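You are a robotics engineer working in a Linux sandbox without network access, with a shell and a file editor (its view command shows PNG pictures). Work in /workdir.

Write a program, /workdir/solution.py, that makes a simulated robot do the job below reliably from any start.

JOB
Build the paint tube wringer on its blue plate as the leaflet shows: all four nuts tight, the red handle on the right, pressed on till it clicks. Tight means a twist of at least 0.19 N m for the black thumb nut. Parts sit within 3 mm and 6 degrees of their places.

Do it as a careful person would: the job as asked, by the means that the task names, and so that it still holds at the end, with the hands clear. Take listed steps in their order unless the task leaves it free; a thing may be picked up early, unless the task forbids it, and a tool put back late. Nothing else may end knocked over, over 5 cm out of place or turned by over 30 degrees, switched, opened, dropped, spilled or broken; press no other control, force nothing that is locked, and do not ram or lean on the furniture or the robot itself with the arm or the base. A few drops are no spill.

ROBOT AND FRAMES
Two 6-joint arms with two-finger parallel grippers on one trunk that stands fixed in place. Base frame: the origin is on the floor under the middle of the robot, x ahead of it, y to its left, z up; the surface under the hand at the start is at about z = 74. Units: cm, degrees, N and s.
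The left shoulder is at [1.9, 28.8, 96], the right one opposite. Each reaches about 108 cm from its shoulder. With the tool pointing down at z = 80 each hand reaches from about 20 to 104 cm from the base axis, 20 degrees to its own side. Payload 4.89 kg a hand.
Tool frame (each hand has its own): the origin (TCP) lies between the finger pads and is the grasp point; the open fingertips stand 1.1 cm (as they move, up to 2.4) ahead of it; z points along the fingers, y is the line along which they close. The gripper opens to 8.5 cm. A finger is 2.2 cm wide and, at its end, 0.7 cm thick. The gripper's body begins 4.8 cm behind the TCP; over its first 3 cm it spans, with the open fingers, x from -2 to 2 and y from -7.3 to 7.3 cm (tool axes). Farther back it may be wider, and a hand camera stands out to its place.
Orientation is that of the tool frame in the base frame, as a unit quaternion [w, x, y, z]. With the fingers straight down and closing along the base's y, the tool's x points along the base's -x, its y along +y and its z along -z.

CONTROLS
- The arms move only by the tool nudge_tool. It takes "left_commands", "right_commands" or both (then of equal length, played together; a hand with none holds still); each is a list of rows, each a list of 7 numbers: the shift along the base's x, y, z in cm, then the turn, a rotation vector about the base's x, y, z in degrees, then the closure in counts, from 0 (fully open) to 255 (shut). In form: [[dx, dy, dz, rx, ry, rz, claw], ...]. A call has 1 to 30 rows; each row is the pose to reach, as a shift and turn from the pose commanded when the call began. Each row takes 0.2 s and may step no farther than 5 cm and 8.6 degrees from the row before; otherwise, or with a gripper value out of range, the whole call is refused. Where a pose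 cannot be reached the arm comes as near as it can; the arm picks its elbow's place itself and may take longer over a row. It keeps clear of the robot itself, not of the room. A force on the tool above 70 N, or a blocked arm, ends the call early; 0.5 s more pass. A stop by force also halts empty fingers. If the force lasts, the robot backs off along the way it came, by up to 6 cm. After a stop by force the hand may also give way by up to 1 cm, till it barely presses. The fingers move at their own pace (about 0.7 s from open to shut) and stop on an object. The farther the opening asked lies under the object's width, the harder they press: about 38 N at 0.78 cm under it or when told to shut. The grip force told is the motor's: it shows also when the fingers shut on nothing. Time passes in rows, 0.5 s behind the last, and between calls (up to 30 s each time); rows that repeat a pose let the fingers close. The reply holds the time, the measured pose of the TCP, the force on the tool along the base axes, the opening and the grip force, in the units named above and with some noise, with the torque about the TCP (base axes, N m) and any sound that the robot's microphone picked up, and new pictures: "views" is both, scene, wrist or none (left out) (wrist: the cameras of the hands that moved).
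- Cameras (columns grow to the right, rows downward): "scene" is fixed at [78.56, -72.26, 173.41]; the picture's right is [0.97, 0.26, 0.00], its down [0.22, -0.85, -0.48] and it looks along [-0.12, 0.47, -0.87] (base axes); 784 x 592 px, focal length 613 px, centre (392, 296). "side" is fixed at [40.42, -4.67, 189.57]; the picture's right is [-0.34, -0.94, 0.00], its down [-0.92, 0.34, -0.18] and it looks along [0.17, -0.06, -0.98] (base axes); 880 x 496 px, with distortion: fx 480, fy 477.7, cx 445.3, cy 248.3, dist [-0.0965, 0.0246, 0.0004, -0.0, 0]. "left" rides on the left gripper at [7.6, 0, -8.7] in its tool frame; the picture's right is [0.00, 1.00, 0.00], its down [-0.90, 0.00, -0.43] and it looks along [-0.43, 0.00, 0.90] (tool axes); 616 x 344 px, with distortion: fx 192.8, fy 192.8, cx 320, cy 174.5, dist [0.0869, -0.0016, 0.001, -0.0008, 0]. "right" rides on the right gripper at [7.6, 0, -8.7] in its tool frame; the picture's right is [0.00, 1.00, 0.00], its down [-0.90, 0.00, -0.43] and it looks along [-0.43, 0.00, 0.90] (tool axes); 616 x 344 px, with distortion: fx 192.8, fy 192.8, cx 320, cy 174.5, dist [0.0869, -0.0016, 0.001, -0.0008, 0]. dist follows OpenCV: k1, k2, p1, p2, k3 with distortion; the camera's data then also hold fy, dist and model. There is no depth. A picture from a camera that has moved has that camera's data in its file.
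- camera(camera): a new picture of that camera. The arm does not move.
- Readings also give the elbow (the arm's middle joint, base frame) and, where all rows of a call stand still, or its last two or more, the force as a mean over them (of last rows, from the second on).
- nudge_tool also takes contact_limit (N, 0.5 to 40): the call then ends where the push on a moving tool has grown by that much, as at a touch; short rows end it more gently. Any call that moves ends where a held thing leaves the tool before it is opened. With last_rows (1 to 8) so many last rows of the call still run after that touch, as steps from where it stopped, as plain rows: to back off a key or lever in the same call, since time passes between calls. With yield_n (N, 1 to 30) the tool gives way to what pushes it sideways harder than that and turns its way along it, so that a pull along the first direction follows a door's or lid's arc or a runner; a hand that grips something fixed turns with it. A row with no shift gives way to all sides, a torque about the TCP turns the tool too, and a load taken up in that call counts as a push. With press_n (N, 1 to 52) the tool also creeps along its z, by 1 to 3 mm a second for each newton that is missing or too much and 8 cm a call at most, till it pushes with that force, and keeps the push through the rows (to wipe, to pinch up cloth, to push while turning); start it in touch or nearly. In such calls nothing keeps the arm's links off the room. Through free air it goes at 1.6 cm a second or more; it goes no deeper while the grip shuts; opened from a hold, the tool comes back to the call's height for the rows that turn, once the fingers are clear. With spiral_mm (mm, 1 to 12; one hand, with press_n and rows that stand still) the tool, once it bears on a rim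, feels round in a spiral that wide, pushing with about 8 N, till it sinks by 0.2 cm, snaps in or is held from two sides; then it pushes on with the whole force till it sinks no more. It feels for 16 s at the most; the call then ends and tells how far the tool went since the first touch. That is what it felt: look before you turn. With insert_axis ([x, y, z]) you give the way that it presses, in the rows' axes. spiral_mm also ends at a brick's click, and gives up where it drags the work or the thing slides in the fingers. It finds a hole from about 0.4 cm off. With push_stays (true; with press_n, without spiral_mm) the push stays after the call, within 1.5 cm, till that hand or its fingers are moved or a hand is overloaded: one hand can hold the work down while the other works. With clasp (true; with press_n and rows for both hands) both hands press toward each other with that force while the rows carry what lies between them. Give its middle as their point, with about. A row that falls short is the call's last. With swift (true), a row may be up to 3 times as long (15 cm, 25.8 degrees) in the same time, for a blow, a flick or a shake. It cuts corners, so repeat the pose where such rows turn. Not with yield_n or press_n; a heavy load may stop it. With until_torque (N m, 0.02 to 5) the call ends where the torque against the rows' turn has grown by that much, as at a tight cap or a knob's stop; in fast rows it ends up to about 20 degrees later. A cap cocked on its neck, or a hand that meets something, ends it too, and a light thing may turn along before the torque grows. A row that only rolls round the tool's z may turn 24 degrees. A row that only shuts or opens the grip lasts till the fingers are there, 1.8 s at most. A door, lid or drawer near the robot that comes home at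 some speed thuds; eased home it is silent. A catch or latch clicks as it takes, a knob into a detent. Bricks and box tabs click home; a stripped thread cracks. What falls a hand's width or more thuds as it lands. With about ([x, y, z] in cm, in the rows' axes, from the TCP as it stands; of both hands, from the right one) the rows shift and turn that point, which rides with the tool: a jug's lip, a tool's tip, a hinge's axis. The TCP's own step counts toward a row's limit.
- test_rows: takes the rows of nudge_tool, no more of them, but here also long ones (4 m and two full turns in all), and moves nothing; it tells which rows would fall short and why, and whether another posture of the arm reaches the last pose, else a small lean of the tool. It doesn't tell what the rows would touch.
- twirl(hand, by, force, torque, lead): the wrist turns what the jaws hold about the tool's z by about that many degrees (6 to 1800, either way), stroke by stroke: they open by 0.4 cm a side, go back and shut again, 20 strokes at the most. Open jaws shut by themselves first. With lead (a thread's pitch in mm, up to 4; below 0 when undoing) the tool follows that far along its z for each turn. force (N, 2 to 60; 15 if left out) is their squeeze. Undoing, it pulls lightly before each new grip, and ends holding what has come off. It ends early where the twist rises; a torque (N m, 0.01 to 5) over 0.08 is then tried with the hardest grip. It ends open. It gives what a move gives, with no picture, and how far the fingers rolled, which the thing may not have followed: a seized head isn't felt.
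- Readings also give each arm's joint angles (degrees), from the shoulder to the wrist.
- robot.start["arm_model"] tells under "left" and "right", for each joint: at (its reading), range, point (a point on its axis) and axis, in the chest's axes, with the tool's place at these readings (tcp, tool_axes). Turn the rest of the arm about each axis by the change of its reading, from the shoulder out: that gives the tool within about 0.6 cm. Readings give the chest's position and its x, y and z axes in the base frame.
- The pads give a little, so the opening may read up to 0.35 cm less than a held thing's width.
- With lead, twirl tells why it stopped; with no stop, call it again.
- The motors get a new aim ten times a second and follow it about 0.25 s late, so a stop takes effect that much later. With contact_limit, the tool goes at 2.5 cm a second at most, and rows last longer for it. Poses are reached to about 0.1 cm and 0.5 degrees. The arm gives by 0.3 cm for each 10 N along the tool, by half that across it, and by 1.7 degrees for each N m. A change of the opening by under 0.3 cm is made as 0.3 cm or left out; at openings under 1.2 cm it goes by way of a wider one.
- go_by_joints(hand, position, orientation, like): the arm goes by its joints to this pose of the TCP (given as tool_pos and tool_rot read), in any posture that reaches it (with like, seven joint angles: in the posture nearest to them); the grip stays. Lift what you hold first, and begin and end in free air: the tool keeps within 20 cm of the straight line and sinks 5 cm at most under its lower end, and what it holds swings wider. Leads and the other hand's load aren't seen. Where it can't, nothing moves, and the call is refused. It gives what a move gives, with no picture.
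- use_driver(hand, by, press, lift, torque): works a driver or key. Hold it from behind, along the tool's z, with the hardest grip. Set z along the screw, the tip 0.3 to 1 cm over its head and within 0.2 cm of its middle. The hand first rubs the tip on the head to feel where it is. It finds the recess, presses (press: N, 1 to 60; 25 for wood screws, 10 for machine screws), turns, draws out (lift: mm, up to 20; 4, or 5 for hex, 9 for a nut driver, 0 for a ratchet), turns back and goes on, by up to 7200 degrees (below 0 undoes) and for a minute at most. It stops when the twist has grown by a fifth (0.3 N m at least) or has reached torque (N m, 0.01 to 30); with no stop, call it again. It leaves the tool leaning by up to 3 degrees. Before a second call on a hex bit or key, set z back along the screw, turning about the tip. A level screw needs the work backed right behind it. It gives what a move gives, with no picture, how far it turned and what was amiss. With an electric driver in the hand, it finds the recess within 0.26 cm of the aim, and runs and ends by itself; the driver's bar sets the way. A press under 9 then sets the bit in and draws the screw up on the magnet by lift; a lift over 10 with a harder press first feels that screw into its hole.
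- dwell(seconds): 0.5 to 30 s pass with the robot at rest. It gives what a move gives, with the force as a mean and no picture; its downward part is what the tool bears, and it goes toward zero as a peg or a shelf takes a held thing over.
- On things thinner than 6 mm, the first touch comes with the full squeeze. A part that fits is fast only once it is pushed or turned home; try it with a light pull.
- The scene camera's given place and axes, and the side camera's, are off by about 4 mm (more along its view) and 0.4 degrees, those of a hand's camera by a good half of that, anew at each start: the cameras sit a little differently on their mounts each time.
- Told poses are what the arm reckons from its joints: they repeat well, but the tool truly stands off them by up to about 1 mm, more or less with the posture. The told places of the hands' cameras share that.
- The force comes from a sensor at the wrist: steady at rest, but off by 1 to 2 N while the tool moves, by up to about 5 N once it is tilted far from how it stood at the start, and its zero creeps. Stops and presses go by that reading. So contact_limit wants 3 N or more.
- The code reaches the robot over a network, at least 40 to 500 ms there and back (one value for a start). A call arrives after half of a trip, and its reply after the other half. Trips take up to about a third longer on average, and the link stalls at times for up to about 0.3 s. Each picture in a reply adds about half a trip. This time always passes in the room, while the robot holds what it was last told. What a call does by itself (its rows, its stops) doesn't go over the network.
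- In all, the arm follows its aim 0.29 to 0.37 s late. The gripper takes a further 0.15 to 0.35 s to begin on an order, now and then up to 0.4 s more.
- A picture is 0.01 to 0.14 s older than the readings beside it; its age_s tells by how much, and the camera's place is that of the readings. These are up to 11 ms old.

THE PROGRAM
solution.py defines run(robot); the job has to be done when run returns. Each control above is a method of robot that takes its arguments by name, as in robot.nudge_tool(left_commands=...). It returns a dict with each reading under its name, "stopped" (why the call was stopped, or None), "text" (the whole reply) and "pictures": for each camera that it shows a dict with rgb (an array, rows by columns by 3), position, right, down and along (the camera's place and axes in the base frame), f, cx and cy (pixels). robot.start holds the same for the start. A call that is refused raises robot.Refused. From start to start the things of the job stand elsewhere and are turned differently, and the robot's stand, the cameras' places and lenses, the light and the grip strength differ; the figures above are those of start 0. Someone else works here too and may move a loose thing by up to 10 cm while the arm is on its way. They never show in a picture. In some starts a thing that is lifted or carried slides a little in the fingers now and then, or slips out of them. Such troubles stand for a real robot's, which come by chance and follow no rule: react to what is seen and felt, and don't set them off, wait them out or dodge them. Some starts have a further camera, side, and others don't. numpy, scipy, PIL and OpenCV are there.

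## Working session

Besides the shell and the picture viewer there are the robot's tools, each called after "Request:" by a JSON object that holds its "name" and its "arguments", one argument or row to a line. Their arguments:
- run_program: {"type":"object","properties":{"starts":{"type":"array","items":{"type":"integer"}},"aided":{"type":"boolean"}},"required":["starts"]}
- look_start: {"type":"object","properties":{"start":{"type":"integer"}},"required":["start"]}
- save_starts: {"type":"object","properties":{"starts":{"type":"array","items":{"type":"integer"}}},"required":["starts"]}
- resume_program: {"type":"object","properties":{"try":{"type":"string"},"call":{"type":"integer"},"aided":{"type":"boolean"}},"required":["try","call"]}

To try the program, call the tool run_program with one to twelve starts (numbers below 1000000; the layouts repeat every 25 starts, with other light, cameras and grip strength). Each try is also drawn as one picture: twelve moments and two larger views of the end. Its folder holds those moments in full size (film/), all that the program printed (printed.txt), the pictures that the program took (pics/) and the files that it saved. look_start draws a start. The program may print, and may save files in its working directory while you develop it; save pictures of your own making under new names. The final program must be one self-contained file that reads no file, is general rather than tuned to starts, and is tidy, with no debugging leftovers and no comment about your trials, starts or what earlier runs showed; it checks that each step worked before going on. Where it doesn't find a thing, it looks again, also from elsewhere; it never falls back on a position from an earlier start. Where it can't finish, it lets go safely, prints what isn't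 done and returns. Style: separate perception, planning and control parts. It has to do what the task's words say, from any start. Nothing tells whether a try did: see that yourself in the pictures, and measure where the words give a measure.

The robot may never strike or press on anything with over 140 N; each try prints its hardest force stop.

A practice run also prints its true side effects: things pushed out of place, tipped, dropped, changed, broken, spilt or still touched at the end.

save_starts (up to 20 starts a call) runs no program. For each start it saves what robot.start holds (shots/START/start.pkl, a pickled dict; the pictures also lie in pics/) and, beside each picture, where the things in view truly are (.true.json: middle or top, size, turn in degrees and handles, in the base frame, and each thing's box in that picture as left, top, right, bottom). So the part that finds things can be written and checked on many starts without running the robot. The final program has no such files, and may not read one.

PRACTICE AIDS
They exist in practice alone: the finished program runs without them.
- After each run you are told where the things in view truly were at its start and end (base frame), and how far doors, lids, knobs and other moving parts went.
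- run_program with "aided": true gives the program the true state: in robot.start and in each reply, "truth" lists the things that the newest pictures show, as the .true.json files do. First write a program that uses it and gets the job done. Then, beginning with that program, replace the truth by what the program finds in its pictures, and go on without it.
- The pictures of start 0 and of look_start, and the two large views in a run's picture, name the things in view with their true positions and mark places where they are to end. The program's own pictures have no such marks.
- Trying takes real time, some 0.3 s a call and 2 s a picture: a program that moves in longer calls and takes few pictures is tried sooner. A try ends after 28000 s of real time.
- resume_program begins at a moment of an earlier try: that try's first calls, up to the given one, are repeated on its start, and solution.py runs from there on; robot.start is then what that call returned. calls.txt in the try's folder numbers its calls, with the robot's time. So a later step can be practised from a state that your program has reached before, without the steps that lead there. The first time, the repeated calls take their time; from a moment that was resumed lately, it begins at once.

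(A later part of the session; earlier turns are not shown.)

```bash
cd /workdir && cat src/d_planning.py
```

```text
# ======================================================================================
# Planning
# ======================================================================================

STANDOFF = 4.0
STEEPEST = 62
MARGINS, TIGHTEST = (0.34, 0.22), 0.08


class Trouble(Exception):
    """A step did not go as planned."""


class Lost(Trouble):
    """A part was not found although the whole table was searched."""


def hand_pose(position, yaw=0.0, pointing=-Z):
    """A tool pose: turned by yaw about the vertical, then swung to point as asked."""
    return pose(position, swing(-Z, pointing) @ turn(yaw * Z) @ DOWN)


def backed(tool, distance=STANDOFF):
    return tool @ pose(-distance * Z)


def lean(tool):
    return angle_between(tool[:3, 2], -Z)


PARKED = {"left": hand_pose((45, 48, TABLE + 38)), "right": hand_pose((50, -55, TABLE + 34))}


def survey_poses(side, yaw):
    """Poses from which a hand's camera sees its side of the table, lane by lane."""
    lane, poses = [(49, 0), (60, 0), (72, 0), (82, 25)], []
    for y in (20,) if side == "left" else (-13, -46):
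        poses += [hand_pose((x, y, TABLE + 23), yaw, turn(-slant * Y) @ -Z) for x, slant in lane]
        lane.reverse()
    return poses


def plate_poses(plate):
    """Poses from which the right hand's camera sees the plate and its studs from all sides."""
    return [hand_pose(plate.position + offset, yaw) for offset, yaw in (
        ((0, 0, 15), -100), ((3, -4, 13), 0), ((3, 4, 13), 0), ((0, 0, 15), 100))]


class Reach:
    """Which tool poses an arm can take, and how its wrist gets from one to another."""

    def __init__(self, start, side):
        model = start["arm_model"][side]
        points = np.array(model["point"]) + start["chest position"]
        across, wrist_axis = np.array(model["axis"])[[1, 6]]
        tcp = np.array(model["tcp"]) + start["chest position"]
        wrist = points[6] + wrist_axis * ((points[5] - points[6]) @ wrist_axis)
        self.pivot = points[0]
        self.offset = (wrist - self.pivot) @ across
        self.hand, self.forehand = np.linalg.norm(wrist - [tcp, points[5]], axis=1)
        self.stretch = sum(np.linalg.norm(np.cross(b - a, across))
                           for a, b in ((points[1], points[3]), (points[3], points[4])))

    def _wrist(self, tool):
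        """The wrist's place from the pivot, the normal of the arm's plane, and the way back."""
        wrist = tool[:3, 3] - self.hand * tool[:3, 2] - self.pivot
        span = max(np.hypot(*wrist[:2]), abs(self.offset))
        across = turn((heading(wrist) - np.degrees(np.arcsin(self.offset / span))) * Z) @ Y
        return wrist, across, unit(np.cross(across, tool[:3, 2]))

    def wrist_frame(self, tool):
        """The pose of WRIST_JOINTS."""
        wrist, across, back = self._wrist(tool)
        inward = -np.sign(self.offset) * across
        return pose(wrist + self.pivot, np.column_stack([inward, back, np.cross(inward, back)]))

    def posture(self, tool):
        """How far the elbow is from straight (cm), and the turn of the last joint."""
        wrist, across, back = self._wrist(tool)
        spare = self.stretch - np.linalg.norm(np.cross(wrist + self.forehand * back, across))
        return spare, heading(back @ tool[:3, :2])

    def allows(self, *tools, slack=1.0):
        return all(slack < spare < self.stretch - 25 and abs(twist) < 172 - 5 * slack
                   for spare, twist in map(self.posture, tools))

    def drawn_in(self, tool):
        """The pose, moved toward the arm's pivot as far as is needed to reach it."""
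        inward = unit((self.pivot - tool[:3, 3]) * (1, 1, 0))
        for _ in range(20):
            if self.posture(tool)[0] < 1.0:
                tool = shifted(tool, inward)
        return tool

    def yaw(self, tool):
        """The yaw of hand_pose, counted the way that the last joint can turn."""
        upright = swing(tool[:3, 2], -Z) @ tool[:3, :3] @ DOWN
        guess = heading(tool[:3, 3] - self.pivot) + self.posture(tool)[1]
        return guess + wrapped(heading(upright[:, 0]) - guess)

    def line(self, start, end, shift_step, turn_step):
        """Poses from start to end, no farther apart than the steps."""
        def at(share):
            between = (1 - share) * start + share * end
            return hand_pose(between[:3, 3], yaws @ (1 - share, share), between[:3, 2])

        yaws = np.array([self.yaw(start), self.yaw(end)])
        angle = 8 * max(turn_between(at(k / 8), at((k + 1) / 8)) for k in range(8))
        length = np.linalg.norm(end[:3, 3] - start[:3, 3])
        count = int(np.ceil(max(length / shift_step, angle / turn_step, 1)))
        return [at(k / count) for k in range(1, count + 1)]


@dataclass(eq=False)
class Grasp:
    """A way to hold a part. `held` is the part's pose in the tool's frame."""

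    kind: Kind
    held: np.ndarray
    width: float
    fit_for_seat: bool
    spare: float  # how much farther the fingers may reach over the part
    gap: float = 0.7  # how much wider than the part they come

    @property
    def opening(self):
        return round(min(self.width + self.gap, WIDEST), 1)

    def tool(self, place):
        return place @ inverse(self.held)

    def firmer(self, tool):
        """Deeper and wider forms of the grasp with their tool poses, down to the grasp itself."""
        for deeper, gap in itertools.product(np.linspace(self.spare, 0, 1 + round(self.spare / 0.15)),
                                             (1.2, self.gap)):
            yield (replace(self, held=shifted(self.held, -deeper * Z), gap=gap),
                   backed(tool, -deeper))

    def laying(self, rest):
        """The tool's pose that lays the part at the origin in this way; None if it can't."""
        tool = self.tool(pose(self.kind.height(rest) * Z, rest))
        if lean(tool) > STEEPEST:
            return None
        fingers = [finger_solid(round(opening, 1)).corners for opening in (self.width, self.opening)]
        lacking = max(0, 0.1 - apply(tool, np.vstack(fingers))[:, 2].min())
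        tool = shifted(tool, lacking * Z)
        clear = lacking <= self.kind.hop and apply(tool, WRIST.corners)[:, 2].min() > 0.3
        return tool if clear else None

    def can_lay(self, rest):
        return self.laying(rest) is not None

    def closed_on(self, held):
        """The grasp that results when the fingers square up a part that lies so between them."""
        x, _, z = held[:3, 3] - self.held[:3, 3]
        pitch = turn_vector(held[:3, :3] @ self.held[:3, :3].T)[1]
        return replace(self, held=nudged(self.held, np.array([x, 0, z, 0, pitch, 0])))


def grasps(thing):
    """The ways to pinch a thing with the very fingertips, each with its cost and tool pose."""
    kind, found = thing.kind, []
    for twin, site in itertools.product(kind.alike(unrolled(thing)), kind.sites):
        for roll, pitch in itertools.product(site.rolls, range(0, 360, 5)):
            frame = twin if site.axis is None else twin @ pose(rotation=turn(roll * site.axis))
            pointing = turn(pitch * site.across) @ (X if site.across is Z else -Z)
            slant = angle_between(frame[:3, :3] @ pointing, -Z)
            if slant > STEEPEST:
                continue
            cost = angle_between(pointing, -Z) + 0.7 * slant + 8 * kind.sites.index(site)
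            for closing, aside in itertools.product((site.across, -site.across), (0, -0.8, 0.8)):
                straight = site is kind.sites[0] and pitch == aside == 0
                most, least = (kind.depth, kind.depth - 0.3) if straight else (0.75, kind.shallowest)
                axes = np.column_stack([np.cross(closing, pointing), closing, pointing])
                least = max(least, 0.2) if aside else least
                ahead = least + site.extra_depth(roll) - tip_ahead(site.width)
                grip = pose(site.point + axes @ (aside, 0, ahead), axes)
                grasp = Grasp(kind, inverse(grip), site.width, straight, most - least)
                found.append((cost + 60 * abs(aside), grasp, frame @ grip))
    return found


def unrolled(thing):
    """The thing's pose; a round one is rolled so that its line of closing is level."""
    kind, rotation = thing.kind, thing.place[:3, :3]
    if kind.round_about is None:
        return thing.place
    level = np.cross(Z + 0.001 * X, rotation @ kind.round_about)
    across = rotation @ kind.sites[0].across
    roll = np.degrees(np.arctan2(np.cross(across, level) @ rotation @ kind.round_about,
                                 across @ level))
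    return thing.place @ pose(rotation=turn(roll * kind.round_about))


class Planner:
    """Plans the moves of one arm among the things on the bench."""

    def __init__(self, bench, reach, builders_reach):
        self.bench, self.reach, self.builders_reach = bench, reach, builders_reach

    def shapes(self, tool, opening, grasp=None):
        shapes = [(finger_solid(round(opening, 1)), tool), (WRIST, tool),
                  (WRIST_JOINTS, self.reach.wrist_frame(tool))]
        return shapes + ([(grasp.kind.solid, tool @ grasp.held)] if grasp else [])

    def clearance(self, tool, opening, grasp=None, without=None):
        return self.bench.clearance(self.shapes(tool, opening, grasp), without)

    def lowest(self, tool, opening, grasp=None):
        return min(apply(place, solid.corners)[:, 2].min()
                   for solid, place in self.shapes(tool, opening, grasp))

    def route(self, start, goal, opening, grasp=None):
        """Two poses by which the way to the goal leads clear of everything: up and across."""
        ends = (start, goal)
        height = max(start[2, 3], goal[2, 3])
        if np.linalg.norm(start[:2, 3] - goal[:2, 3]) > 8:
            hang = max(end[2, 3] - self.lowest(end, opening, grasp) for end in ends)
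            height = max(height, self.bench.headroom + hang)
        margins = [min(0.8, self.clearance(end, opening, grasp) - 0.15) for end in ends]
        for front, lift in itertools.product((np.inf, self.bench.plate.position[0]), (0, 2, 4, 7, 11)):
            up, over = (self.reach.drawn_in(pose((min(end[0, 3], front), end[1, 3], height + lift),
                                                 end[:3, :3])) for end in ends)
            legs = [(start, up, margins[0]), (up, over, 1.0), (over, goal, margins[1])]
            if all(self.reach.allows(tool, slack=0.2)
                   and self.clearance(tool, opening, grasp) > margin
                   for a, b, margin in legs for tool in self.reach.line(a, b, 2.0, 12)):
                return up, over
        raise Trouble("there is no clear way for the arm")

    def rings(self, thing):
        """Sets of poses from which the hand's camera sees the thing, the closest set first.

        Each maps a yaw to the pose and to the share of the thing that is hidden from there.
        """
        outward = heading(thing.position - self.reach.pivot)
        for slant, distance in itertools.product((0, 15, 30, 45), (8, 10.5, 13, 16)):
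            pointing = turn(outward * Z) @ turn(-slant * Y) @ -Z
            tools = {yaw: hand_pose(thing.position - distance * pointing, outward + yaw, pointing)
                     for yaw in range(-150, 151, 30)}
            yield {yaw: (tool, self._hidden_share(thing, tool)) for yaw, tool in tools.items()
                   if self.reach.allows(tool) and self.clearance(tool, WIDEST) > 1.5
                   and self.lowest(tool, WIDEST) > self.bench.headroom - 0.5}

    def viewpoints(self, thing, now):
        """Two poses that show the thing from different sides; none if it is out of reach."""
        yaw_now = self.reach.yaw(now) - heading(thing.position - self.reach.pivot)
        for ring in self.rings(thing):
            costs = {(a, b): 400 * (ring[a][1] + ring[b][1]) + abs(abs(a - b) - 120)
                     + 0.2 * abs(yaw_now - a) + 0.3 * abs(b)
                     for a in ring for b in ring if 90 <= abs(a - b) <= 150}
            if costs:
                return [ring[yaw][0] for yaw in min(costs, key=costs.get)]
        return []

    def seat_views(self, seat):
        """Poses above the studs from which the hand's camera looks across a cheek into a seat."""
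        above = (*seat.position[:2], self.bench.level + STUD_TOP + 3)
        tools = [hand_pose(above, heading(seat.place[:3, 0]) + yaw) for yaw in (90, -90, 75, -75)]
        return list(filter(self.reach.allows, tools))

    def overlooks(self, point):
        """Poses from which the hand's camera sees the table around a point, from three sides."""
        outward, tools = heading(point - self.reach.pivot), []
        for yaw in (-110, 0, 110):
            for back in range(0, 30, 4):
                above = np.r_[point[:2], self.bench.level + 15] - back * (turn(outward * Z) @ X)
                tool = hand_pose(above, outward + yaw)
                if self.reach.allows(tool) and self.clearance(tool, WIDEST) > 1.5:
                    tools.append(tool)
                    break
        return tools

    def _hidden_share(self, thing, tool):
        eye = apply(tool, CAMERA_MOUNT[:3, 3])
        points = apply(thing.place, 0.8 * thing.kind.solid.probes[::3])
        hidden = np.zeros(len(points), bool)
        for other in self.bench.others(thing):
            if other.apart(thing.position) < other.kind.solid.radius + 12:
                local = inverse(other.place)
                hidden |= other.kind.solid.hides(apply(local, points), apply(local, eye))
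        return hidden.mean()

    def can_take(self, thing, grasp, tool, margin):
        return (self.lowest(tool, grasp.width) > self.bench.level + margin - 0.15
                and self.reach.allows(tool, shifted(tool, 2 * Z), backed(tool))
                and not any(np.linalg.norm(tool - other) < 1 for other in self.bench.blocked)
                and self.clearance(tool, grasp.width, without=thing) > margin
                and all(self.clearance(backed(tool, back), grasp.opening) > margin
                        for back in (0, 2, STANDOFF)))

    def ways_to_take(self, thing, suits, margins=MARGINS):
        """The grasps that suit and are clear of other things, with their tool poses, best first."""
        options = [(cost + 0.02 * abs(self.reach.posture(tool)[1]), grasp, tool)
                   for cost, grasp, tool in grasps(thing) if suits(grasp)]
        options.sort(key=lambda option: option[0])
        for margin, (_, least, tool) in itertools.product(margins, options):
            if self.can_take(thing, least, tool, margin):
                yield next(way for way in least.firmer(tool)
                           if suits(way[0]) and self.can_take(thing, *way, margin - 1e-6))

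    def grasp_for_seat(self, thing):
        """A grasp by which the thing can go straight into its seat, and the tool's pose."""
        return next(self.ways_to_take(thing, lambda grasp: grasp.fit_for_seat), None)

    def grasp_to_shift(self, thing):
        """A grasp by which the thing can be set down handier, as nearly upright as can be."""
        kind = thing.kind
        for margins, rest in itertools.product((MARGINS, [TIGHTEST]), kind.lays):
            if kind.tilt(rest) < kind.tilt(thing.place) + 40:
                ways = self.ways_to_take(thing, lambda grasp: grasp.can_lay(rest), margins)
                for grasp, tool in itertools.islice(ways, 6):
                    if self.set_down_pose(grasp, tool, [rest]) is not None:
                        return replace(grasp, fit_for_seat=False), tool
        return None

    def can_right(self, thing):
        """Whether the thing stands upright or can be brought nearer to that in one go."""
        kind, tilt = thing.kind, thing.kind.tilt(thing.place)
        better = [rest for rest in kind.lays if kind.tilt(rest) < tilt - 30]
        return tilt < 80 or any(self.ways_to_take(
            thing, lambda grasp: any(map(grasp.can_lay, better)), margins=[0.4]))

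    def handy_spots(self, kind, now):
        """Some bare spots of the table that the building arm reaches, near plate and hand."""
        plate = self.bench.plate.position
        spots = self.bench.free_spots(kind.solid.radius + 4.5)
        spots = spots[(spots[:, 0] < plate[0] + 2) & (np.linalg.norm(spots - plate, axis=1) < 35)]
        ways = np.linalg.norm(spots - now[:3, 3], axis=1) + 2 * np.linalg.norm(spots - plate, axis=1)
        apart = []
        for point in spots[np.argsort(ways)]:
            if (len(apart) < 8 and all(np.linalg.norm(point - other) > 5 for other in apart)
                    and self.builders_reach.allows(hand_pose(point + 10 * Z), slack=3)):
                apart.append(point)
        return apart

    def set_down_pose(self, grasp, now, rests):
        """A tool pose that lays the held part on bare table, so that work on it can go on."""
        for rest in filter(grasp.can_lay, rests):
            for tool in itertools.islice(self.ways_to_lay(grasp, rest, now), 16):
                if self.can_right(Thing(grasp.kind, tool @ grasp.held)):
                    return tool
        return None

    def ways_to_lay(self, grasp, rest, now):
        """Tool poses that lay the held part on the table in this way, the nearest first."""
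        for point in self.handy_spots(grasp.kind, now):
            tools = [pose(point, turn(yaw * Z)) @ grasp.laying(rest) for yaw in range(0, 360, 30)]
            tools.sort(key=lambda tool: abs(self.reach.yaw(tool) - self.reach.yaw(now)))
            yield from (tool for tool in tools if self.can_leave(grasp, tool))

    def can_leave(self, grasp, tool):
        """Whether there is room to lower the held part to this pose and to let go of it."""
        return (self.reach.allows(tool, shifted(tool, 3 * Z), backed(tool), slack=3)
                and self.clearance(shifted(tool, 0.3 * Z), grasp.opening, grasp) > 0.3
                and self.clearance(shifted(tool, 3 * Z), grasp.opening, grasp) > 1)

    def seat_pose(self, grasp, seat, now):
        """The tool's pose when the held part is in its seat."""
        tools = [grasp.tool(twin) for twin in grasp.kind.alike(seat)]
        tools = [tool for tool in tools if lean(tool) < 25 and self.reach.allows(tool)]
        if not tools:
            raise Trouble(f"the seat of the {grasp.kind.name} is out of reach")
        return min(tools, key=lambda tool: abs(self.reach.posture(tool)[1])
                   + 0.2 * abs(self.reach.yaw(tool) - self.reach.yaw(now)))
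```

```bash
cd /workdir && sed -n 1,300p src/e_control.py
```

```text
# ======================================================================================
# Control
# ======================================================================================

LIGHT_TOUCH, BUMP = 5, 12
NUT_TORQUE, NUT_PITCH, NUT_RUN = 0.3, 1.0, 2200  # N m, mm, degrees from stud's end to bar
HANDLE_BORE, HANDLE_PUSH = 1.6, 58


def claw_for(opening):
    return int(round(255 * np.clip(1 - opening / WIDEST, 0, 1)))


class Arm:
    """One arm with its gripper and camera. Every move starts from the measured pose."""

    ROWS, ROW_SHIFT, ROW_TURN = 30, 4.5, 7.8

    def __init__(self, robot, side):
        self.robot, self.side = robot, side
        self.reach = Reach(robot.start, side)
        self.mount = CAMERA_MOUNT
        self.claw = 0
        self.grasp = None
        self.taken_at = None  # the tool's pose when it took the part that it holds
        self.as_taken = None  # where the camera saw that part in the fingers then
        self.heard = []
        self.read(robot.start)

    def read(self, reply):
        w, *xyz = reply[f"{self.side}_tool_rot"]
        self.tool = pose(reply[f"{self.side}_tool_pos"], Rotation.from_quat([*xyz, w]).as_matrix())
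        self.opening = reply[f"{self.side}_opening"]
        self.force = np.array(reply[f"{self.side}_ft_force"])
        self.heard += [line for line in reply["text"].splitlines() if line.startswith("heard")]
        return reply

    def call(self, control, **arguments):
        try:
            return self.read(control(**arguments))
        except self.robot.Refused as refusal:
            raise Trouble(f"the robot refused a call ({refusal})") from refusal

    @property
    def position(self):
        return self.tool[:3, 3]

    @property
    def tip_height(self):
        return apply(self.tool, tip_ahead(self.opening) * Z)[2]

    @property
    def holding(self):
        return self.grasp is not None and abs(self.opening - self.grasp.width) < 0.4

    @property
    def load(self):
        return Thing(self.grasp.kind, self.tool @ self.grasp.held)

    def look(self):
        picture = self.play([self.tool], views="wrist")["pictures"][self.side]
        return View.from_hand(picture, self.position, self.mount, self.opening)

    def play(self, poses, **options):
        """One call whose rows are these poses."""
        rows = [[*map(float, target[:3, 3] - self.position),
                 *map(float, turn_vector(target[:3, :3] @ self.tool[:3, :3].T)), self.claw]
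                for target in poses]
        reply = self.call(self.robot.nudge_tool, **{f"{self.side}_commands": rows}, **options)
        if self.grasp is not None and not self.holding:
            raise Trouble("it has slipped out of the fingers")
        return reply

    def move(self, *targets, pace=1.0, **options):
        """Go through the poses on straight lines, in free air."""
        rows = []
        for start, end in zip((self.tool, *targets), targets):
            rows += self.reach.line(start, end, self.ROW_SHIFT * pace, self.ROW_TURN)
        rows.append(rows[-1])
        while rows:
            count = 1
            while count < min(len(rows), self.ROWS) and turn_between(self.tool, rows[count]) < 165:
                count += 1
            reply = self.play(rows[:count], **options)
            if reply["stopped"] or np.linalg.norm(self.position - rows[count - 1][:3, 3]) > 1.5:
                raise Trouble(f"the {self.side} arm fell short ({reply['stopped']})")
            rows = rows[count:]

    def creep(self, target):
        """Go slowly to a pose near other things, ready to stop at a bump."""
        self.move(target, pace=0.3, contact_limit=BUMP)

    def settle(self, target):
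        """Go to the pose, and take up what is left of the arm's error."""
        for _ in range(3):
            self.creep(target)
            error = np.linalg.norm(self.position - target[:3, 3])
            if error < 0.06 and turn_between(self.tool, target) < 0.3:
                return

    def lift(self, height):
        self.move(shifted(self.tool, height * Z), pace=0.2)

    def feel(self, shift, limit=LIGHT_TOUCH, step=0.4):
        """Go straight until the push has grown by the limit; tells whether it did."""
        count = int(np.clip(np.ceil(np.linalg.norm(shift) / step), 1, self.ROWS))
        rows = [shifted(self.tool, shift * k / count) for k in range(1, count + 1)]
        return bool(self.play(rows, contact_limit=limit)["stopped"])

    def feel_round(self, direction, push):
        """Search for the opening that the held part has just missed."""
        self.play([self.tool] * 3, press_n=push, spiral_mm=4, insert_axis=[*map(float, direction)])

    def grip(self, opening):
        if self.claw != claw_for(opening):
            self.claw = claw_for(opening)
            self.play([self.tool])

    def squeeze(self, width):
        """Grip with full force, without letting the fingers run on if nothing is there."""
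        self.grip(width - 1.0)

    def let_go(self, gap=0.8):
        """Open by the gap; gives the part as it was left."""
        thing, self.grasp = self.load, None
        self.grip(self.opening + gap)
        return thing

    def twirl(self, by, torque):
        """Screw the nut between the fingers; gives the angle, and whether the torque was met."""
        self.grasp = None
        reply = self.call(self.robot.twirl, hand=self.side, by=by, torque=torque,
                          lead=float(np.copysign(NUT_PITCH, by)))
        self.claw = claw_for(self.opening)
        return abs(reply.get("fingers rolled", 0)), "torque asked for" in (reply["stopped"] or "")


class Hands:
    """Takes the arms about the bench, one at a time, and picks parts up and sets them down."""

    def __init__(self, robot):
        self.right, self.left = Arm(robot, "right"), Arm(robot, "left")
        self.bench = None
        self.working = self.left

    def planner(self, arm):
        return Planner(self.bench, arm.reach, self.right.reach)

    def go(self, arm, goal):
        """Travel clear of all that is known, once the other arm has made room."""
        if self.working is not arm:
            self.park()
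            self.working = arm
        if self.bench is None:
            return arm.move(goal)
        planner = self.planner(arm)
        up, over = planner.route(arm.tool, goal, arm.opening, arm.grasp)
        pace = 0.6 if arm.grasp else 1.0
        if planner.lowest(goal, arm.opening, arm.grasp) > self.bench.level + STUD_TOP + 2:
            return arm.move(up, over, goal, pace=pace)
        arm.move(up, over, pace=pace)
        if np.linalg.norm(over - goal) > 0.1:
            arm.creep(goal)

    def park(self):
        self.go(self.working, PARKED[self.working.side])

    def look_from(self, arm, tools):
        views = []
        for tool in tools:
            self.go(arm, tool)
            arm.grip(WIDEST)
            views.append(arm.look())
        return views

    def withdraw(self, arm):
        """Draw the hand back along its fingers until they are free to open and shut."""
        planner = self.planner(arm)
        ways = [backed(arm.tool, back) for back in np.arange(1.5, 12, 0.5)]
        arm.move(next((tool for tool in ways if planner.clearance(tool, WIDEST) > 1
                       and planner.clearance(tool, 0) > 0.5), ways[-1]), pace=0.3)

    def pick_up(self, arm, thing, grasp, tool):
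        """Take the part and lift it. A way that fails is not tried again for it."""
        self.bench.blocked.append(tool)
        arm.grip(grasp.opening)
        self.go(arm, backed(tool))
        seen = seen_again(self.bench.unmasked([arm.look()], thing), thing)
        if seen.score < 0.25:
            raise Trouble("it is no longer where it was")
        place = seen.place @ inverse(thing.place) @ tool @ grasp.held
        thing.place, tool = seen.place, grasp.tool(place)
        arm.settle(backed(tool, 0.8 * STANDOFF))
        arm.feel(tool[:3, 3] - arm.position)
        if np.linalg.norm(tool[:3, 3] - arm.position) > 0.3:
            raise Trouble("the fingers met something on their way to it")
        grasp = grasp.closed_on(inverse(arm.tool) @ place)
        arm.squeeze(grasp.width)
        if abs(arm.opening - grasp.width) > 0.35:
            arm.grip(grasp.opening)
            raise Trouble("the fingers did not close on it as they should")
        self.bench.blocked.clear()
        self.bench.loose.remove(thing)
        arm.grasp, arm.taken_at = grasp, arm.tool
        arm.as_taken = in_fingers(arm.look(), grasp.kind, grasp.held)
        arm.lift(2)

    @staticmethod
    def allow_for_slide(arm):
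        """Look at the held part, and correct the grasp if the part has slid down in it."""
        slid = slide(arm.look(), arm.grasp.kind, arm.as_taken)
        if slid > 0.12:
            arm.grasp = replace(arm.grasp, held=shifted(arm.grasp.held, min(slid, 1.1) * Z))

    def set_down(self, arm):
        """Lay the held part on a bare spot of the table or, failing that, where it came from."""
        planner, grasp = self.planner(arm), arm.grasp
        for _ in range(4):
            tool = planner.set_down_pose(grasp, arm.tool, grasp.kind.lays)
            if tool is None:
                break
            self.go(arm, shifted(tool, 3 * Z))
            self.bench.floor.update([arm.look()], self.bench.things + [arm.load])
            if planner.can_leave(grasp, tool):
                return self.lower_and_leave(arm)
        self.go(arm, shifted(arm.taken_at, 3 * Z))
        self.lower_and_leave(arm)

    def lower_and_leave(self, arm):
        arm.feel(-3.6 * Z, 4, step=0.25)
        self.bench.loose.append(arm.let_go())
        self.withdraw(arm)


class Scout:
    """Finds the plate and the parts with the hands' cameras."""

    SURE, LESS_SURE, IN_PLACE = 0.58, 0.45, 0.36

    def __init__(self, hands):
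        self.hands = hands
        self.last_seen = {}

    def survey(self, yaw):
        hands = self.hands
        return {arm: hands.look_from(arm, filter(arm.reach.allows, survey_poses(arm.side, yaw)))
                for arm in (hands.left, hands.right)}

    def set_up(self):
        """Find the plate, calibrate the cameras on it and take stock of the parts."""
        hands, left = self.hands, self.hands.left
        for yaw in (0, 60, -60):
            views = self.survey(yaw)
            if plate := self.measure_plate(views[hands.right]):
                break
        else:
            raise Trouble("the plate is not to be found")
        left.mount, _ = calibrate(views[left], rough_mount(views[left]), plate.place,
                                  (0.03, 0.03, 0.03, 0.05))
        hands.bench = Bench(plate)
        hands.bench.take_stock([view.remounted(arm.mount) for arm in views for view in views[arm]])

    def measure_plate(self, views):
        """The plate, seen from close by and touched; None if it isn't found both ways."""
        arm = self.hands.right
        arm.mount = rough_mount(views)
        plates = spot([view.remounted(arm.mount) for view in views], [PLATE], TABLE)
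        if not plates or plates[0].score < 0.4:
            return None
        plate = plates[0]
        close = best_views(views, plate) + self.hands.look_from(arm, plate_poses(plate))
        arm.mount, plate.place = calibrate_either_way(close, arm.mount, plate.place)
        error = self.touch_plate(plate) - PLATE_TOP - plate.position[2]
        if abs(error) > 0.7:
            return None
        arm.mount, plate.place = calibrate(close, arm.mount, shifted(plate.place, error * Z),
                                           (1, 1, 0.005, 3))
        return plate

    def touch_plate(self, plate):
        """The height of the plate's top, felt between the studs."""
        arm = self.hands.right
        above = hand_pose(apply(plate.place, (2, 0, 15)), 90)
        arm.move(above)
        arm.grip(0)
        arm.creep(shifted(above, (PLATE_TOP + tip_ahead(0) + 1 - 15) * Z))
        arm.feel(-2 * Z, 4, step=0.1)
        height = arm.tip_height
        arm.move(above)
        return height

    def arms_for(self, point):
        """Both arms, the one that is better placed to work at the point first."""
        right, left = self.hands.right, self.hands.left
        near = right.reach.allows(hand_pose(point + 2 * Z), hand_pose(point + 10 * Z))
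        if near or (np.linalg.norm(point - right.reach.pivot)
                    < np.linalg.norm(point - left.reach.pivot)):
            return right, left
```

```bash
cd /workdir && sed -n 300,575p src/e_control.py
```

```text
            return right, left
        return left, right

    def find(self, kind):
        """A loose part of the kind, just measured. The table is searched anew while none is."""
        bench = self.hands.bench
        for yaw in (None, 0, 100, -100):
            last_chance = yaw == -100
            if last_chance:
                bench.mistaken.clear()
            if yaw is not None:
                bench.search(sum(self.survey(yaw).values(), []), kind)
            for _ in range(2 * kind.count + 2):
                if kind in self.last_seen:
                    self.look_around(self.last_seen.pop(kind), kind)
                things = [thing for thing in bench.loose if thing.kind is kind]
                if not things:
                    break
                thing = min(things, key=lambda thing: thing.apart(bench.plate.position))
                lenient = last_chance and thing.apart(bench.plate.position) < 35
                if self.inspect(thing, self.LESS_SURE if lenient else self.SURE):
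                    return thing
        raise Lost(f"no {kind.name} is to be seen")

    def look_around(self, point, kind):
        """Look for a missing part from several sides of where it was last."""
        bench, arm = self.hands.bench, self.arms_for(point)[0]
        if tools := self.hands.planner(arm).overlooks(point):
            bench.search(self.hands.look_from(arm, tools), kind)

    def inspect(self, thing, sure):
        """Measure the thing's pose from close by; tells whether it is there."""
        bench, arm = self.hands.bench, self.arms_for(thing.position)[0]
        views = self.hands.look_from(arm, self.hands.planner(arm).viewpoints(thing, arm.tool))
        found = locate(bench.unmasked(views, thing), thing) if views else replace(thing, score=0)
        if found.score < sure or (thing.kind is NUT and lacks_hole(views, found)):
            bench.loose.remove(thing)
            bench.mistaken.append(thing)
            self.last_seen[thing.kind] = thing.position
            return False
        thing.place, thing.score = found.place, found.score
        bench.floor.update(views, bench.things)
        return True

    def sees_in_place(self, seat):
        """Whether the part shows in its seat, from where the hand is or from elsewhere."""
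        arm, bench = self.hands.right, self.hands.bench

        def shown():
            arm.grip(WIDEST)
            views = bench.unmasked([arm.look()], seat)
            return rated(views, seat.kind, seat.place).score > self.IN_PLACE

        if shown():
            return True
        for tool in self.hands.planner(arm).seat_views(seat):
            self.hands.go(arm, tool)
            if shown():
                return True
        return False


class Builder:
    """Works through the leaflet. The right hand builds; either hand fetches."""

    ATTEMPTS = 20

    def __init__(self, robot):
        self.hands = Hands(robot)
        self.scout = Scout(self.hands)
        self.arm = self.hands.right
        self.to_do = leaflet_steps()

    @property
    def bench(self):
        return self.hands.bench

    def build(self):
        self.scout.set_up()
        while self.to_do:
            kind, seat = self.to_do[0]
            self.install(Thing(kind, self.bench.plate.place @ pose(seat)))
            self.to_do.pop(0)

    def install(self, seat):
        """Fetch a part, fit it and check it; after any trouble, carry on from what is left."""
        for attempt in range(self.ATTEMPTS):
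            try:
                if attempt:
                    self.recover()
                if seat not in self.bench.fixed:
                    thing = self.scout.find(seat.kind)
                    if seat.kind not in (NUT, HANDLE) and alike(thing, seat, 0.25, 6):
                        self.bench.loose.remove(thing)
                        return self.bench.fixed.append(seat)
                    if self.fetch(thing):
                        self.fit(seat)
                if seat in self.bench.fixed:
                    return self.check(seat)
            except Lost:
                raise
            except Trouble as trouble:
                print(f"{seat.kind.name}: {trouble}")
        raise Trouble(f"the {seat.kind.name} could not be fitted")

    def fetch(self, thing):
        """Take a part so that it can go into its seat, or else set it down handier."""
        hands = self.hands
        if plan := hands.planner(self.arm).grasp_for_seat(thing):
            hands.pick_up(self.arm, thing, *plan)
            return True
        for arm in self.scout.arms_for(thing.position):
            if plan := hands.planner(arm).grasp_to_shift(thing):
                hands.pick_up(arm, thing, *plan)
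                hands.set_down(arm)
                return False
        self.bench.blocked.clear()
        raise Trouble("it lies where the fingers cannot take it")

    def recover(self):
        """Come back to an empty hand in free air."""
        arm = self.hands.working
        if arm.holding:
            arm.lift(2)
            return self.hands.set_down(arm)
        if arm.grasp is not None:
            self.scout.last_seen[arm.grasp.kind] = arm.load.position
            arm.grasp = None
        self.hands.withdraw(arm)

    def fit(self, seat):
        kind = seat.kind
        if kind is HANDLE:
            self.press_on(seat)
        else:
            self.lower_into(seat)
        if kind is NUT:
            self.tighten(seat)
        else:
            self.arm.let_go(0.35 if kind is SILVER else 0.8)
        self.bench.fixed.append(seat)
        self.hands.withdraw(self.arm)

    def check(self, seat):
        """Make sure of a part that merely lies in its seat; nuts and handle were felt to hold."""
        if seat.kind in (NUT, HANDLE):
            return
        if (seat.kind is WHITE and not self.press_flush(seat)) or not self.scout.sees_in_place(seat):
            self.bench.fixed.remove(seat)
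            self.bench.loose.append(replace(seat))
            raise Trouble("it has not stayed in its seat")

    def line_up(self, seat, offset):
        """Bring the held part to an offset from its seat; gives the tool's pose at the seat."""
        arm, planner = self.arm, self.hands.planner(self.arm)
        target = planner.seat_pose(arm.grasp, seat.place, arm.tool)
        self.hands.go(arm, shifted(target, offset + unit(offset)))
        self.hands.allow_for_slide(arm)
        target = planner.seat_pose(arm.grasp, seat.place, arm.tool)
        arm.settle(shifted(target, offset))
        return target

    def lower_into(self, seat):
        arm, kind = self.arm, seat.kind
        depth = self.bench.level + kind.mouth + 0.35 - seat.position[2]
        level = self.line_up(seat, depth * Z)[2, 3]
        beyond = 0 if kind is WHITE else 0.5
        arm.feel((kind.short - beyond - depth) * Z)
        if arm.position[2] - level > kind.short + 0.35:
            arm.feel_round(-Z, 8)
        if arm.position[2] - level > kind.short + 0.35:
            arm.lift(level + depth - arm.position[2])
            raise Trouble("it did not go down into its seat")

    def press_flush(self, seat):
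        """Push a top block down with shut fingers; tells whether it is flush with its cheek."""
        arm, flush = self.arm, self.bench.level + CHEEK_TOP
        above = hand_pose((*seat.position[:2], flush + tip_ahead(0) + 1.5),
                          180 * round(arm.reach.yaw(arm.tool) / 180))
        self.hands.go(arm, above)
        arm.grip(0)
        for push in (10, 25):
            arm.settle(above)
            arm.feel(-2.6 * Z, push, step=0.2)
            proud = arm.tip_height - flush
            self.hands.withdraw(arm)
            if proud < 0.25:
                return True
        return False

    def tighten(self, seat):
        """Run the nut down until it meets the torque twice over; take it off if it binds or spins."""
        arm, grasp = self.arm, self.arm.grasp
        rolled, met = arm.twirl(360, NUT_TORQUE)
        for _ in range(6):
            self.reach_round_nut(seat, NUT_RUN - rolled)
            angle, met_again = arm.twirl(120 if met else 1800, NUT_TORQUE)
            rolled, stuck, met = rolled + angle, met and met_again, met_again
            if stuck:
                break
        if stuck and rolled > 0.75 * NUT_RUN:
            return
        for _ in range(5):
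            arm.twirl(-1800, 2 * NUT_TORQUE)
            if arm.opening < grasp.width + 0.4:
                arm.grasp = grasp
                arm.squeeze(grasp.width)
                break
        raise Trouble("it did not run down its stud")

    def reach_round_nut(self, seat, still_to_turn):
        """Set the open fingers over the whole height of the nut's head."""
        arm, width = self.arm, NUT.sites[0].width
        if arm.opening < width + 0.6:
            self.hands.withdraw(arm)
            arm.grip(width + 1.2)
        height = max(still_to_turn, 0) / 360 * NUT_PITCH / 10 + tip_ahead(width) - 0.2
        arm.settle(hand_pose(seat.position + height * Z, arm.reach.yaw(arm.tool)))

    def press_on(self, seat):
        """Push the handle onto the gold roller's shaft until it clicks; centre the roller again."""
        arm, along = self.arm, seat.place[:3, 1]
        home = self.line_up(seat, -(HANDLE_BORE + 0.5) * along)[:3, 3]
        rest = arm.force

        def clicked():
            return any("snap" in sound or "click" in sound for sound in arm.heard)

        def push():
            return (rest - arm.force) @ along

        def to_go():
            return (home - arm.position) @ along

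        arm.heard.clear()
        arm.feel((HANDLE_BORE + 0.9) * along, 18, step=0.12)
        if to_go() > 0.5:
            arm.feel_round(along, 15)
        for _ in range(15):
            if clicked() or push() > HANDLE_PUSH or not -1 < to_go() < 0.5:
                break
            arm.play([shifted(arm.tool, 0.25 * along)] * 2)
        if not clicked():
            arm.move(shifted(arm.tool, (to_go() - HANDLE_BORE - 2.5) * along), pace=0.2)
            raise Trouble("it did not click onto the shaft")
        for _ in range(2):
            arm.play([shifted(arm.tool, -0.035 * push() * along)] * 2)
        for _ in range(3):
            if abs(to_go()) < 0.06 or arm.feel(to_go() * along, 4, step=0.1):
                break

    def finish(self):
        """Leave both hands empty and clear of the work."""
        for _ in range(3):
            try:
                if self.to_do and self.bench is not None:
                    self.recover()
                return self.hands.park()
            except Trouble as trouble:
                print(f"Clearing the hands: {trouble}")


def run(robot):
    builder = Builder(robot)
    try:
        builder.build()
        print("The wringer is built.")
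    except Trouble as trouble:
        print(f"Stopped: {trouble}. Not done:", ", ".join(kind.name for kind, _ in builder.to_do))
    finally:
        builder.finish()
```

```bash
cd /workdir && cat dev/log.py dev/sab.py dev/replay.py dev/ed.py dev/tr.sh dev/track.py; cat /tmp/a.py 2>/dev/null | head -40
```

```text
# ---- development logging (not part of the program) ----
import gzip, pickle, sys, time, traceback
np.set_printoptions(precision=2, suppress=True, linewidth=200)
_T = open('trace.txt', 'w'); _V = []; _S = dict(n=0, t=0, truth=None)
def _p6(T): return np.r_[T[:3, 3], turn_vector(T[:3, :3])].round(2)
def _note(*a): print(*a, file=_T, flush=True)
def _stack():
    f, out = sys._getframe(2), []
    while f and f.f_code.co_name not in ('run', '_run'):
        if not f.f_code.co_name.startswith(('_', '<')) and f.f_code.co_name not in ('play', 'read', 'build', 'install', 'call'): out.append(f.f_code.co_name)
        f = f.f_back
    return '>'.join(out[::-1])
_read = Arm.read
def _r(self, reply):
    _read(self, reply)
    if reply is not self.robot.start:
        _S['n'] += 1; _S['t'] = reply['time']
        if reply.get('truth'): _S['truth'] = reply['truth']
        extra = [l[:110] for l in reply['text'].split('\n') if l and not l.startswith(('left_', 'right_', 'time', 'chest', 'truth', 'right joints', 'left joints'))]
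        _note('#%d %.0fs %s %s' % (_S['n'], reply['time'], self.side[0], _stack()), self.tool[:3, 3].round(2), 'yaw%.0f ln%.0f' % (self.reach.yaw(self.tool), lean(self.tool)), 'F', self.force, 'w', self.opening, extra or '')
    return reply
Arm.read = _r
_look = Arm.look
def _l(self):
    v = _look(self); pic = dict(v.picture); pic['rgb'] = cv2.imencode('.png', pic['rgb'])[1]
    _V.append(dict(n=_S['n'], tag=_stack(), side=self.side, pic=pic, pos=self.position.copy(), opening=self.opening, mount=self.mount,
                   held=None if self.grasp is None else (self.grasp.kind.name, self.grasp.held), truth=_S['truth'],
                   bench=_B[0].bench and [[(t.kind.name, t.place.copy(), t.score) for t in l] for l in (_B[0].bench.fixed, _B[0].bench.loose)] + [(_B[0].bench.floor.cells, _B[0].bench.floor.large, _B[0].bench.floor.heights.astype(np.float16))]))
    return v
Arm.look = _l
_B = []
_init = Hands.__init__
def _i(self, robot): _init(self, robot); _B.append(self)
Hands.__init__ = _i
_NAMES = {CHEEK: 'wringer cheek', BRONZE: 'bronze', SPACER: 'black spacer', WHITE: 'white', SILVER: 'silver', GOLD: 'gold', BAR: 'red bridge', NUT: 'black thumb', HANDLE: 'red wind'}
def _true(kind, p):
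    c = [t for t in _S['truth'] or [] if t['name'].startswith(_NAMES.get(kind, '?'))]
    if not c: return ''
    t = min(c, key=lambda t: np.linalg.norm(t['centre'] - p))
    return 'TRUE-%s tilt %s' % (np.array(t['centre']) - p, t['tilt'])
def _show(x):
    if isinstance(x, Thing): return '%s %s tilt%.0f sc%.2f ev%.0f %s' % (x.kind.name, _p6(x.place), x.kind.tilt(x.place), x.score, x.evidence, _true(x.kind, x.position))
    if isinstance(x, Grasp): return 'Grasp(%s w%.1f o%.1f seat%d)' % (_p6(x.held), x.width, x.opening, x.fit_for_seat)
    if isinstance(x, np.ndarray) and x.shape == (4, 4): return str(_p6(x))
    if isinstance(x, (list, tuple)): return '[' + ', '.join(map(_show, x)) + ']'
    if isinstance(x, View): return 'view'
    return repr(x)[:80]
def _wrap(owner, name, after=None):
    f = owner[name] if isinstance(owner, dict) else getattr(owner, name)
    def _w(*a, **k):
        t = time.process_time(); r = f(*a, **k)
        _note('   =', name, after(r, *a) if after else _show(r), 'cpu%.1f' % (time.process_time() - t)); return r
    owner.__setitem__(name, _w) if isinstance(owner, dict) else setattr(owner, name, _w)
for _n in ('locate', 'seen_again', 'calibrate'): _wrap(globals(), _n)
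_wrap(globals(), 'in_fingers', lambda r, v, k, h: '%s d%s r%s hits%.2f %s' % (k.name, r[:3, 3] - h[:3, 3], turn_vector(r[:3, :3] @ h[:3, :3].T), edge_hits([v], k.solid, v.tool @ r).mean(), _true(k, (v.tool @ r)[:3, 3])))
for _n in ('grasp_for_seat', 'grasp_to_shift', 'set_down_pose', 'seat_pose'): _wrap(Planner, _n)
_wrap(Scout, 'sees_in_place'); _wrap(globals(), 'slide'); _wrap(Builder, 'press_flush'); _wrap(globals(), 'lacks_hole')
_rated = rated
def rated(*a):
    r = _rated(*a)
    if sys._getframe(1).f_code.co_name == 'shown': _note('   = shown', _show(r))
    return r
_wrap(Builder, 'lower_into', lambda r, b, s: 'load-seat %s' % (b.arm.load.position - s.position))
_wrap(Scout, 'touch_plate')
for _n in ('take_stock', 'search'): _wrap(Bench, _n, lambda r, b, *a: ''.join('\n      ' + _show(t) for t in (b.things if len(a) == 1 else [t for t in b.loose if t.kind is a[1]])))
_ti = Trouble.__init__
def _t(self, *a): _ti(self, *a); _note('   ! TROUBLE', *a)
Trouble.__init__ = _t
_run = run
def run(robot):
    try: _run(robot)
    except Exception: _note(traceback.format_exc()); raise
    finally: pickle.dump(_V, gzip.open('views.pkl', 'wb', 1)); print('calls', _S['n'], 'time', _S['t'], 'cpu %.0f' % time.process_time())
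# ---- development only: drop parts on purpose, to practise the recovery ----
_D = dict(rng=None, left=None, done=set())
_P_DROP = 0.4
_pick = Hands.pick_up
def _pu(self, arm, thing, grasp, tool):
    if _D['rng'] is None: _D['rng'] = np.random.default_rng(int(abs(self.right.robot.start['left_tool_pos'][0]) * 1000 + self.right.robot.start['pictures']['scene']['rgb'].sum()) % 2**31)
    _D['left'] = None
    _pick(self, arm, thing, grasp, tool)
    step = len(self.bench.fixed)
    if step not in _D['done']:
        _D['done'].add(step)
        if _D['rng'].random() < _P_DROP: _D['left'] = int(_D['rng'].integers(0, 11))
Hands.pick_up = _pu
_play = Arm.play
def _pl(self, poses, **options):
    if _D['left'] is None or self.grasp is None or options: return _play(self, poses, **options)
    if _D['left'] >= len(poses):
        _D['left'] -= len(poses); return _play(self, poses, **options)
    k, _D['left'] = _D['left'], None
    poses = (list(poses) + [poses[-1]] * 4)[:min(k + 4, 30)]
    rows = [[*map(float, t[:3, 3] - self.position), *map(float, turn_vector(t[:3, :3] @ self.tool[:3, :3].T)), self.claw if i < k else claw_for(self.opening + 0.9)] for i, t in enumerate(poses)]
    _note('   ! DROP', self.grasp.kind.name); print('(drop %s)' % self.grasp.kind.name)
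    self.call(self.robot.nudge_tool, **{f'{self.side}_commands': rows})
    self.call(self.robot.nudge_tool, **{f'{self.side}_commands': [[0] * 6 + [claw_for(self.grasp.width + 0.9)]] * 3})
    self.call(self.robot.nudge_tool, **{f'{self.side}_commands': [[0] * 6 + [255]]})
    raise Trouble('it has slipped out of the fingers')
Arm.play = _pl
# pretend once that a nut binds half way, to practise taking it off again
_twirl = Arm.twirl
def _tw(self, by, torque):
    if 'bind' not in _D: _D['bind'] = 2 if _D['rng'].random() < 0.35 else 0
    angle, met = _twirl(self, by, torque)
    if by in (120, 1800) and _D['bind']:
        _D['bind'] -= 1; _note('   ! FAKE BIND'); return angle, True
    return angle, met
Arm.twirl = _tw
import sys; sys.path.insert(0,'/workdir/dev')
from tools import *
import gzip
K={k.name:k for k in PARTS+[BOARD,PLATE,CRADLE]}
START=pickle.load(open('/workdir/shots/0/start.pkl','rb'))
def load(run):
    f=glob.glob(f'/workdir/runs/{run}*/views.pkl')[0] if '/' not in run else run
    out=[]
    for d in pickle.load(gzip.open(f) if open(f,'rb').read(2)==b'\x1f\x8b' else open(f,'rb')):
        pic=dict(d['pic']); pic['rgb']=cv2.imdecode(pic['rgb'],1)
        v=View.from_hand(pic,d['pos'],d['mount'],d['opening']); v.__dict__.update({k:d[k] for k in d if k not in('pic','opening')}); out.append(v)
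    final={v.side:v.mount for v in out}
    for v in out: v.camera=v.tool@final[v.side]
    return out
def bench_at(vs,n):
    v=[v for v in vs if v.n<=n][-1]
    a,b=[[Thing(K[k],p,sc) for k,p,sc in l] for l in v.bench[:2]]
    B=Bench(a[0]); B.fixed,B.loose=a,b
    if len(v.bench)>2:
        B.floor.cells,B.floor.large,h=v.bench[2]; B.floor.heights=h.astype(float)
    else:
        first=[u for u in vs if u.bench][0]
        B.floor.update([u for u in vs if 'survey' in u.tag and not u.bench],[Thing(K[k],p) for l in first.bench[:2] for k,p,_ in l])
        B.floor.update([u for u in vs if u.n<=n][-2:],B.things)
    return B
def planners(B): return {k:Planner(B,Reach(START,k),Reach(START,'right')) for k in ('right','left')}
def floor_im(B,k=3):
    F=B.floor; pal=np.array([(120,200,120),(60,120,190),(0,0,255),(200,200,200),(60,60,60)],np.uint8)
    a=pal[F.cells]; b=cv2.applyColorMap(np.clip(F.heights*20,0,255).astype(np.uint8),cv2.COLORMAP_JET)
    ims=[cv2.resize(x,None,fx=k,fy=k,interpolation=cv2.INTER_NEAREST) for x in (a,b)]
    for im in ims:
        for t in B.things:
            c=((np.vstack(t.pieces)[:,:2]-F.CORNER)/F.CELL+.5)*k
            cv2.polylines(im,[cv2.convexHull(c[:,::-1].astype(np.int32))],True,(255,255,255) if im is ims[1] else (0,0,0))
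    return [x[::-1,::-1].copy() for x in ims]
B,P,D,C='/workdir/src/b_parts.py','/workdir/src/c_perception.py','/workdir/src/d_planning.py','/workdir/src/e_control.py'
def sub(p,old,new):
    s=open(p).read(); assert s.count(old)==1,(p,old,s.count(old)); open(p,'w').write(s.replace(old,new))
#!/bin/bash
# usage: tr.sh run pattern before after [nth]
f=runs/$1/trace.txt; n=$(grep -n "$2" $f | sed -n "${5:-1}p" | cut -d: -f1)
sed -n "$((n-$3)),$((n+$4))p" $f | grep -v "look_from>go\|look_from>look\|look_from>grip\|in_fingers\|settle>creep\|>look \[\|seat_pose\|>grip \[.*w [38]\.[0-9]* $" | sed -E "s/ +/ /g; s/the force on the tool changed.*/touch/; s/ cpu[0-9.]+//; s/ yaw[-0-9]+//; s/>creep>move|>move//" | cut -c1-${6:-170}
import sys,pickle,gzip,numpy as np
V=pickle.load(gzip.open(f'/workdir/runs/{sys.argv[1]}/views.pkl')); name=sys.argv[2]; last=set()
for v in V:
    if not v['truth']: continue
    now={(tuple(np.round(np.array(t['centre'])*2)/2),round(t['tilt']/10)*10) for t in v['truth'] if name in t['name']}
    new={x for x in now if not any(np.linalg.norm(np.subtract(x[0],y[0]))<1.1 and abs(x[1]-y[1])<20 for y in last)}
    if new and v['n']>=int(sys.argv[3]): print(v['n'],v['tag'][-32:],[(tuple(map(float,a)),b) for a,b in new])
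    last|=now
import sys; sys.path.insert(0,'/workdir/dev')
from replay import *
def chain(run,n,kind,pick=None):
    vs=load(run); B=bench_at(vs,n); PL=planners(B); xs=[t for t in B.loose if t.kind is kind]
    x=min(xs,key=lambda t:t.apart(B.plate.position)); t0=time.time(); print(run,p6(x.place),'tilt',kind.tilt(x.place))
    for i in range(4):
        g=PL['right'].grasp_for_seat(x)
        if g: print('  seat',p6(g[0].held),'lean',lean(g[1]),'low',PL['right'].lowest(g[1],g[0].width)); break
        g=PL['right'].grasp_to_shift(x)
        if not g: print('  NONE'); break
        B.loose.remove(x); T=PL['right'].set_down_pose(g[0],g[1],kind.lays); x=Thing(kind,T@g[0].held); B.loose.append(x)
        print('  shift w',g[0].width,p6(g[0].held),'lean %.0f -> %.0f'%(lean(g[1]),lean(T)),p6(x.place),'tilt %.0f'%kind.tilt(x.place))
    print('  t',time.time()-t0)
chain('013_start82',535,GOLD); chain('013_start78',736,HANDLE); chain('013_start76',1121,HANDLE); chain('013_start77',735,NUT)
```

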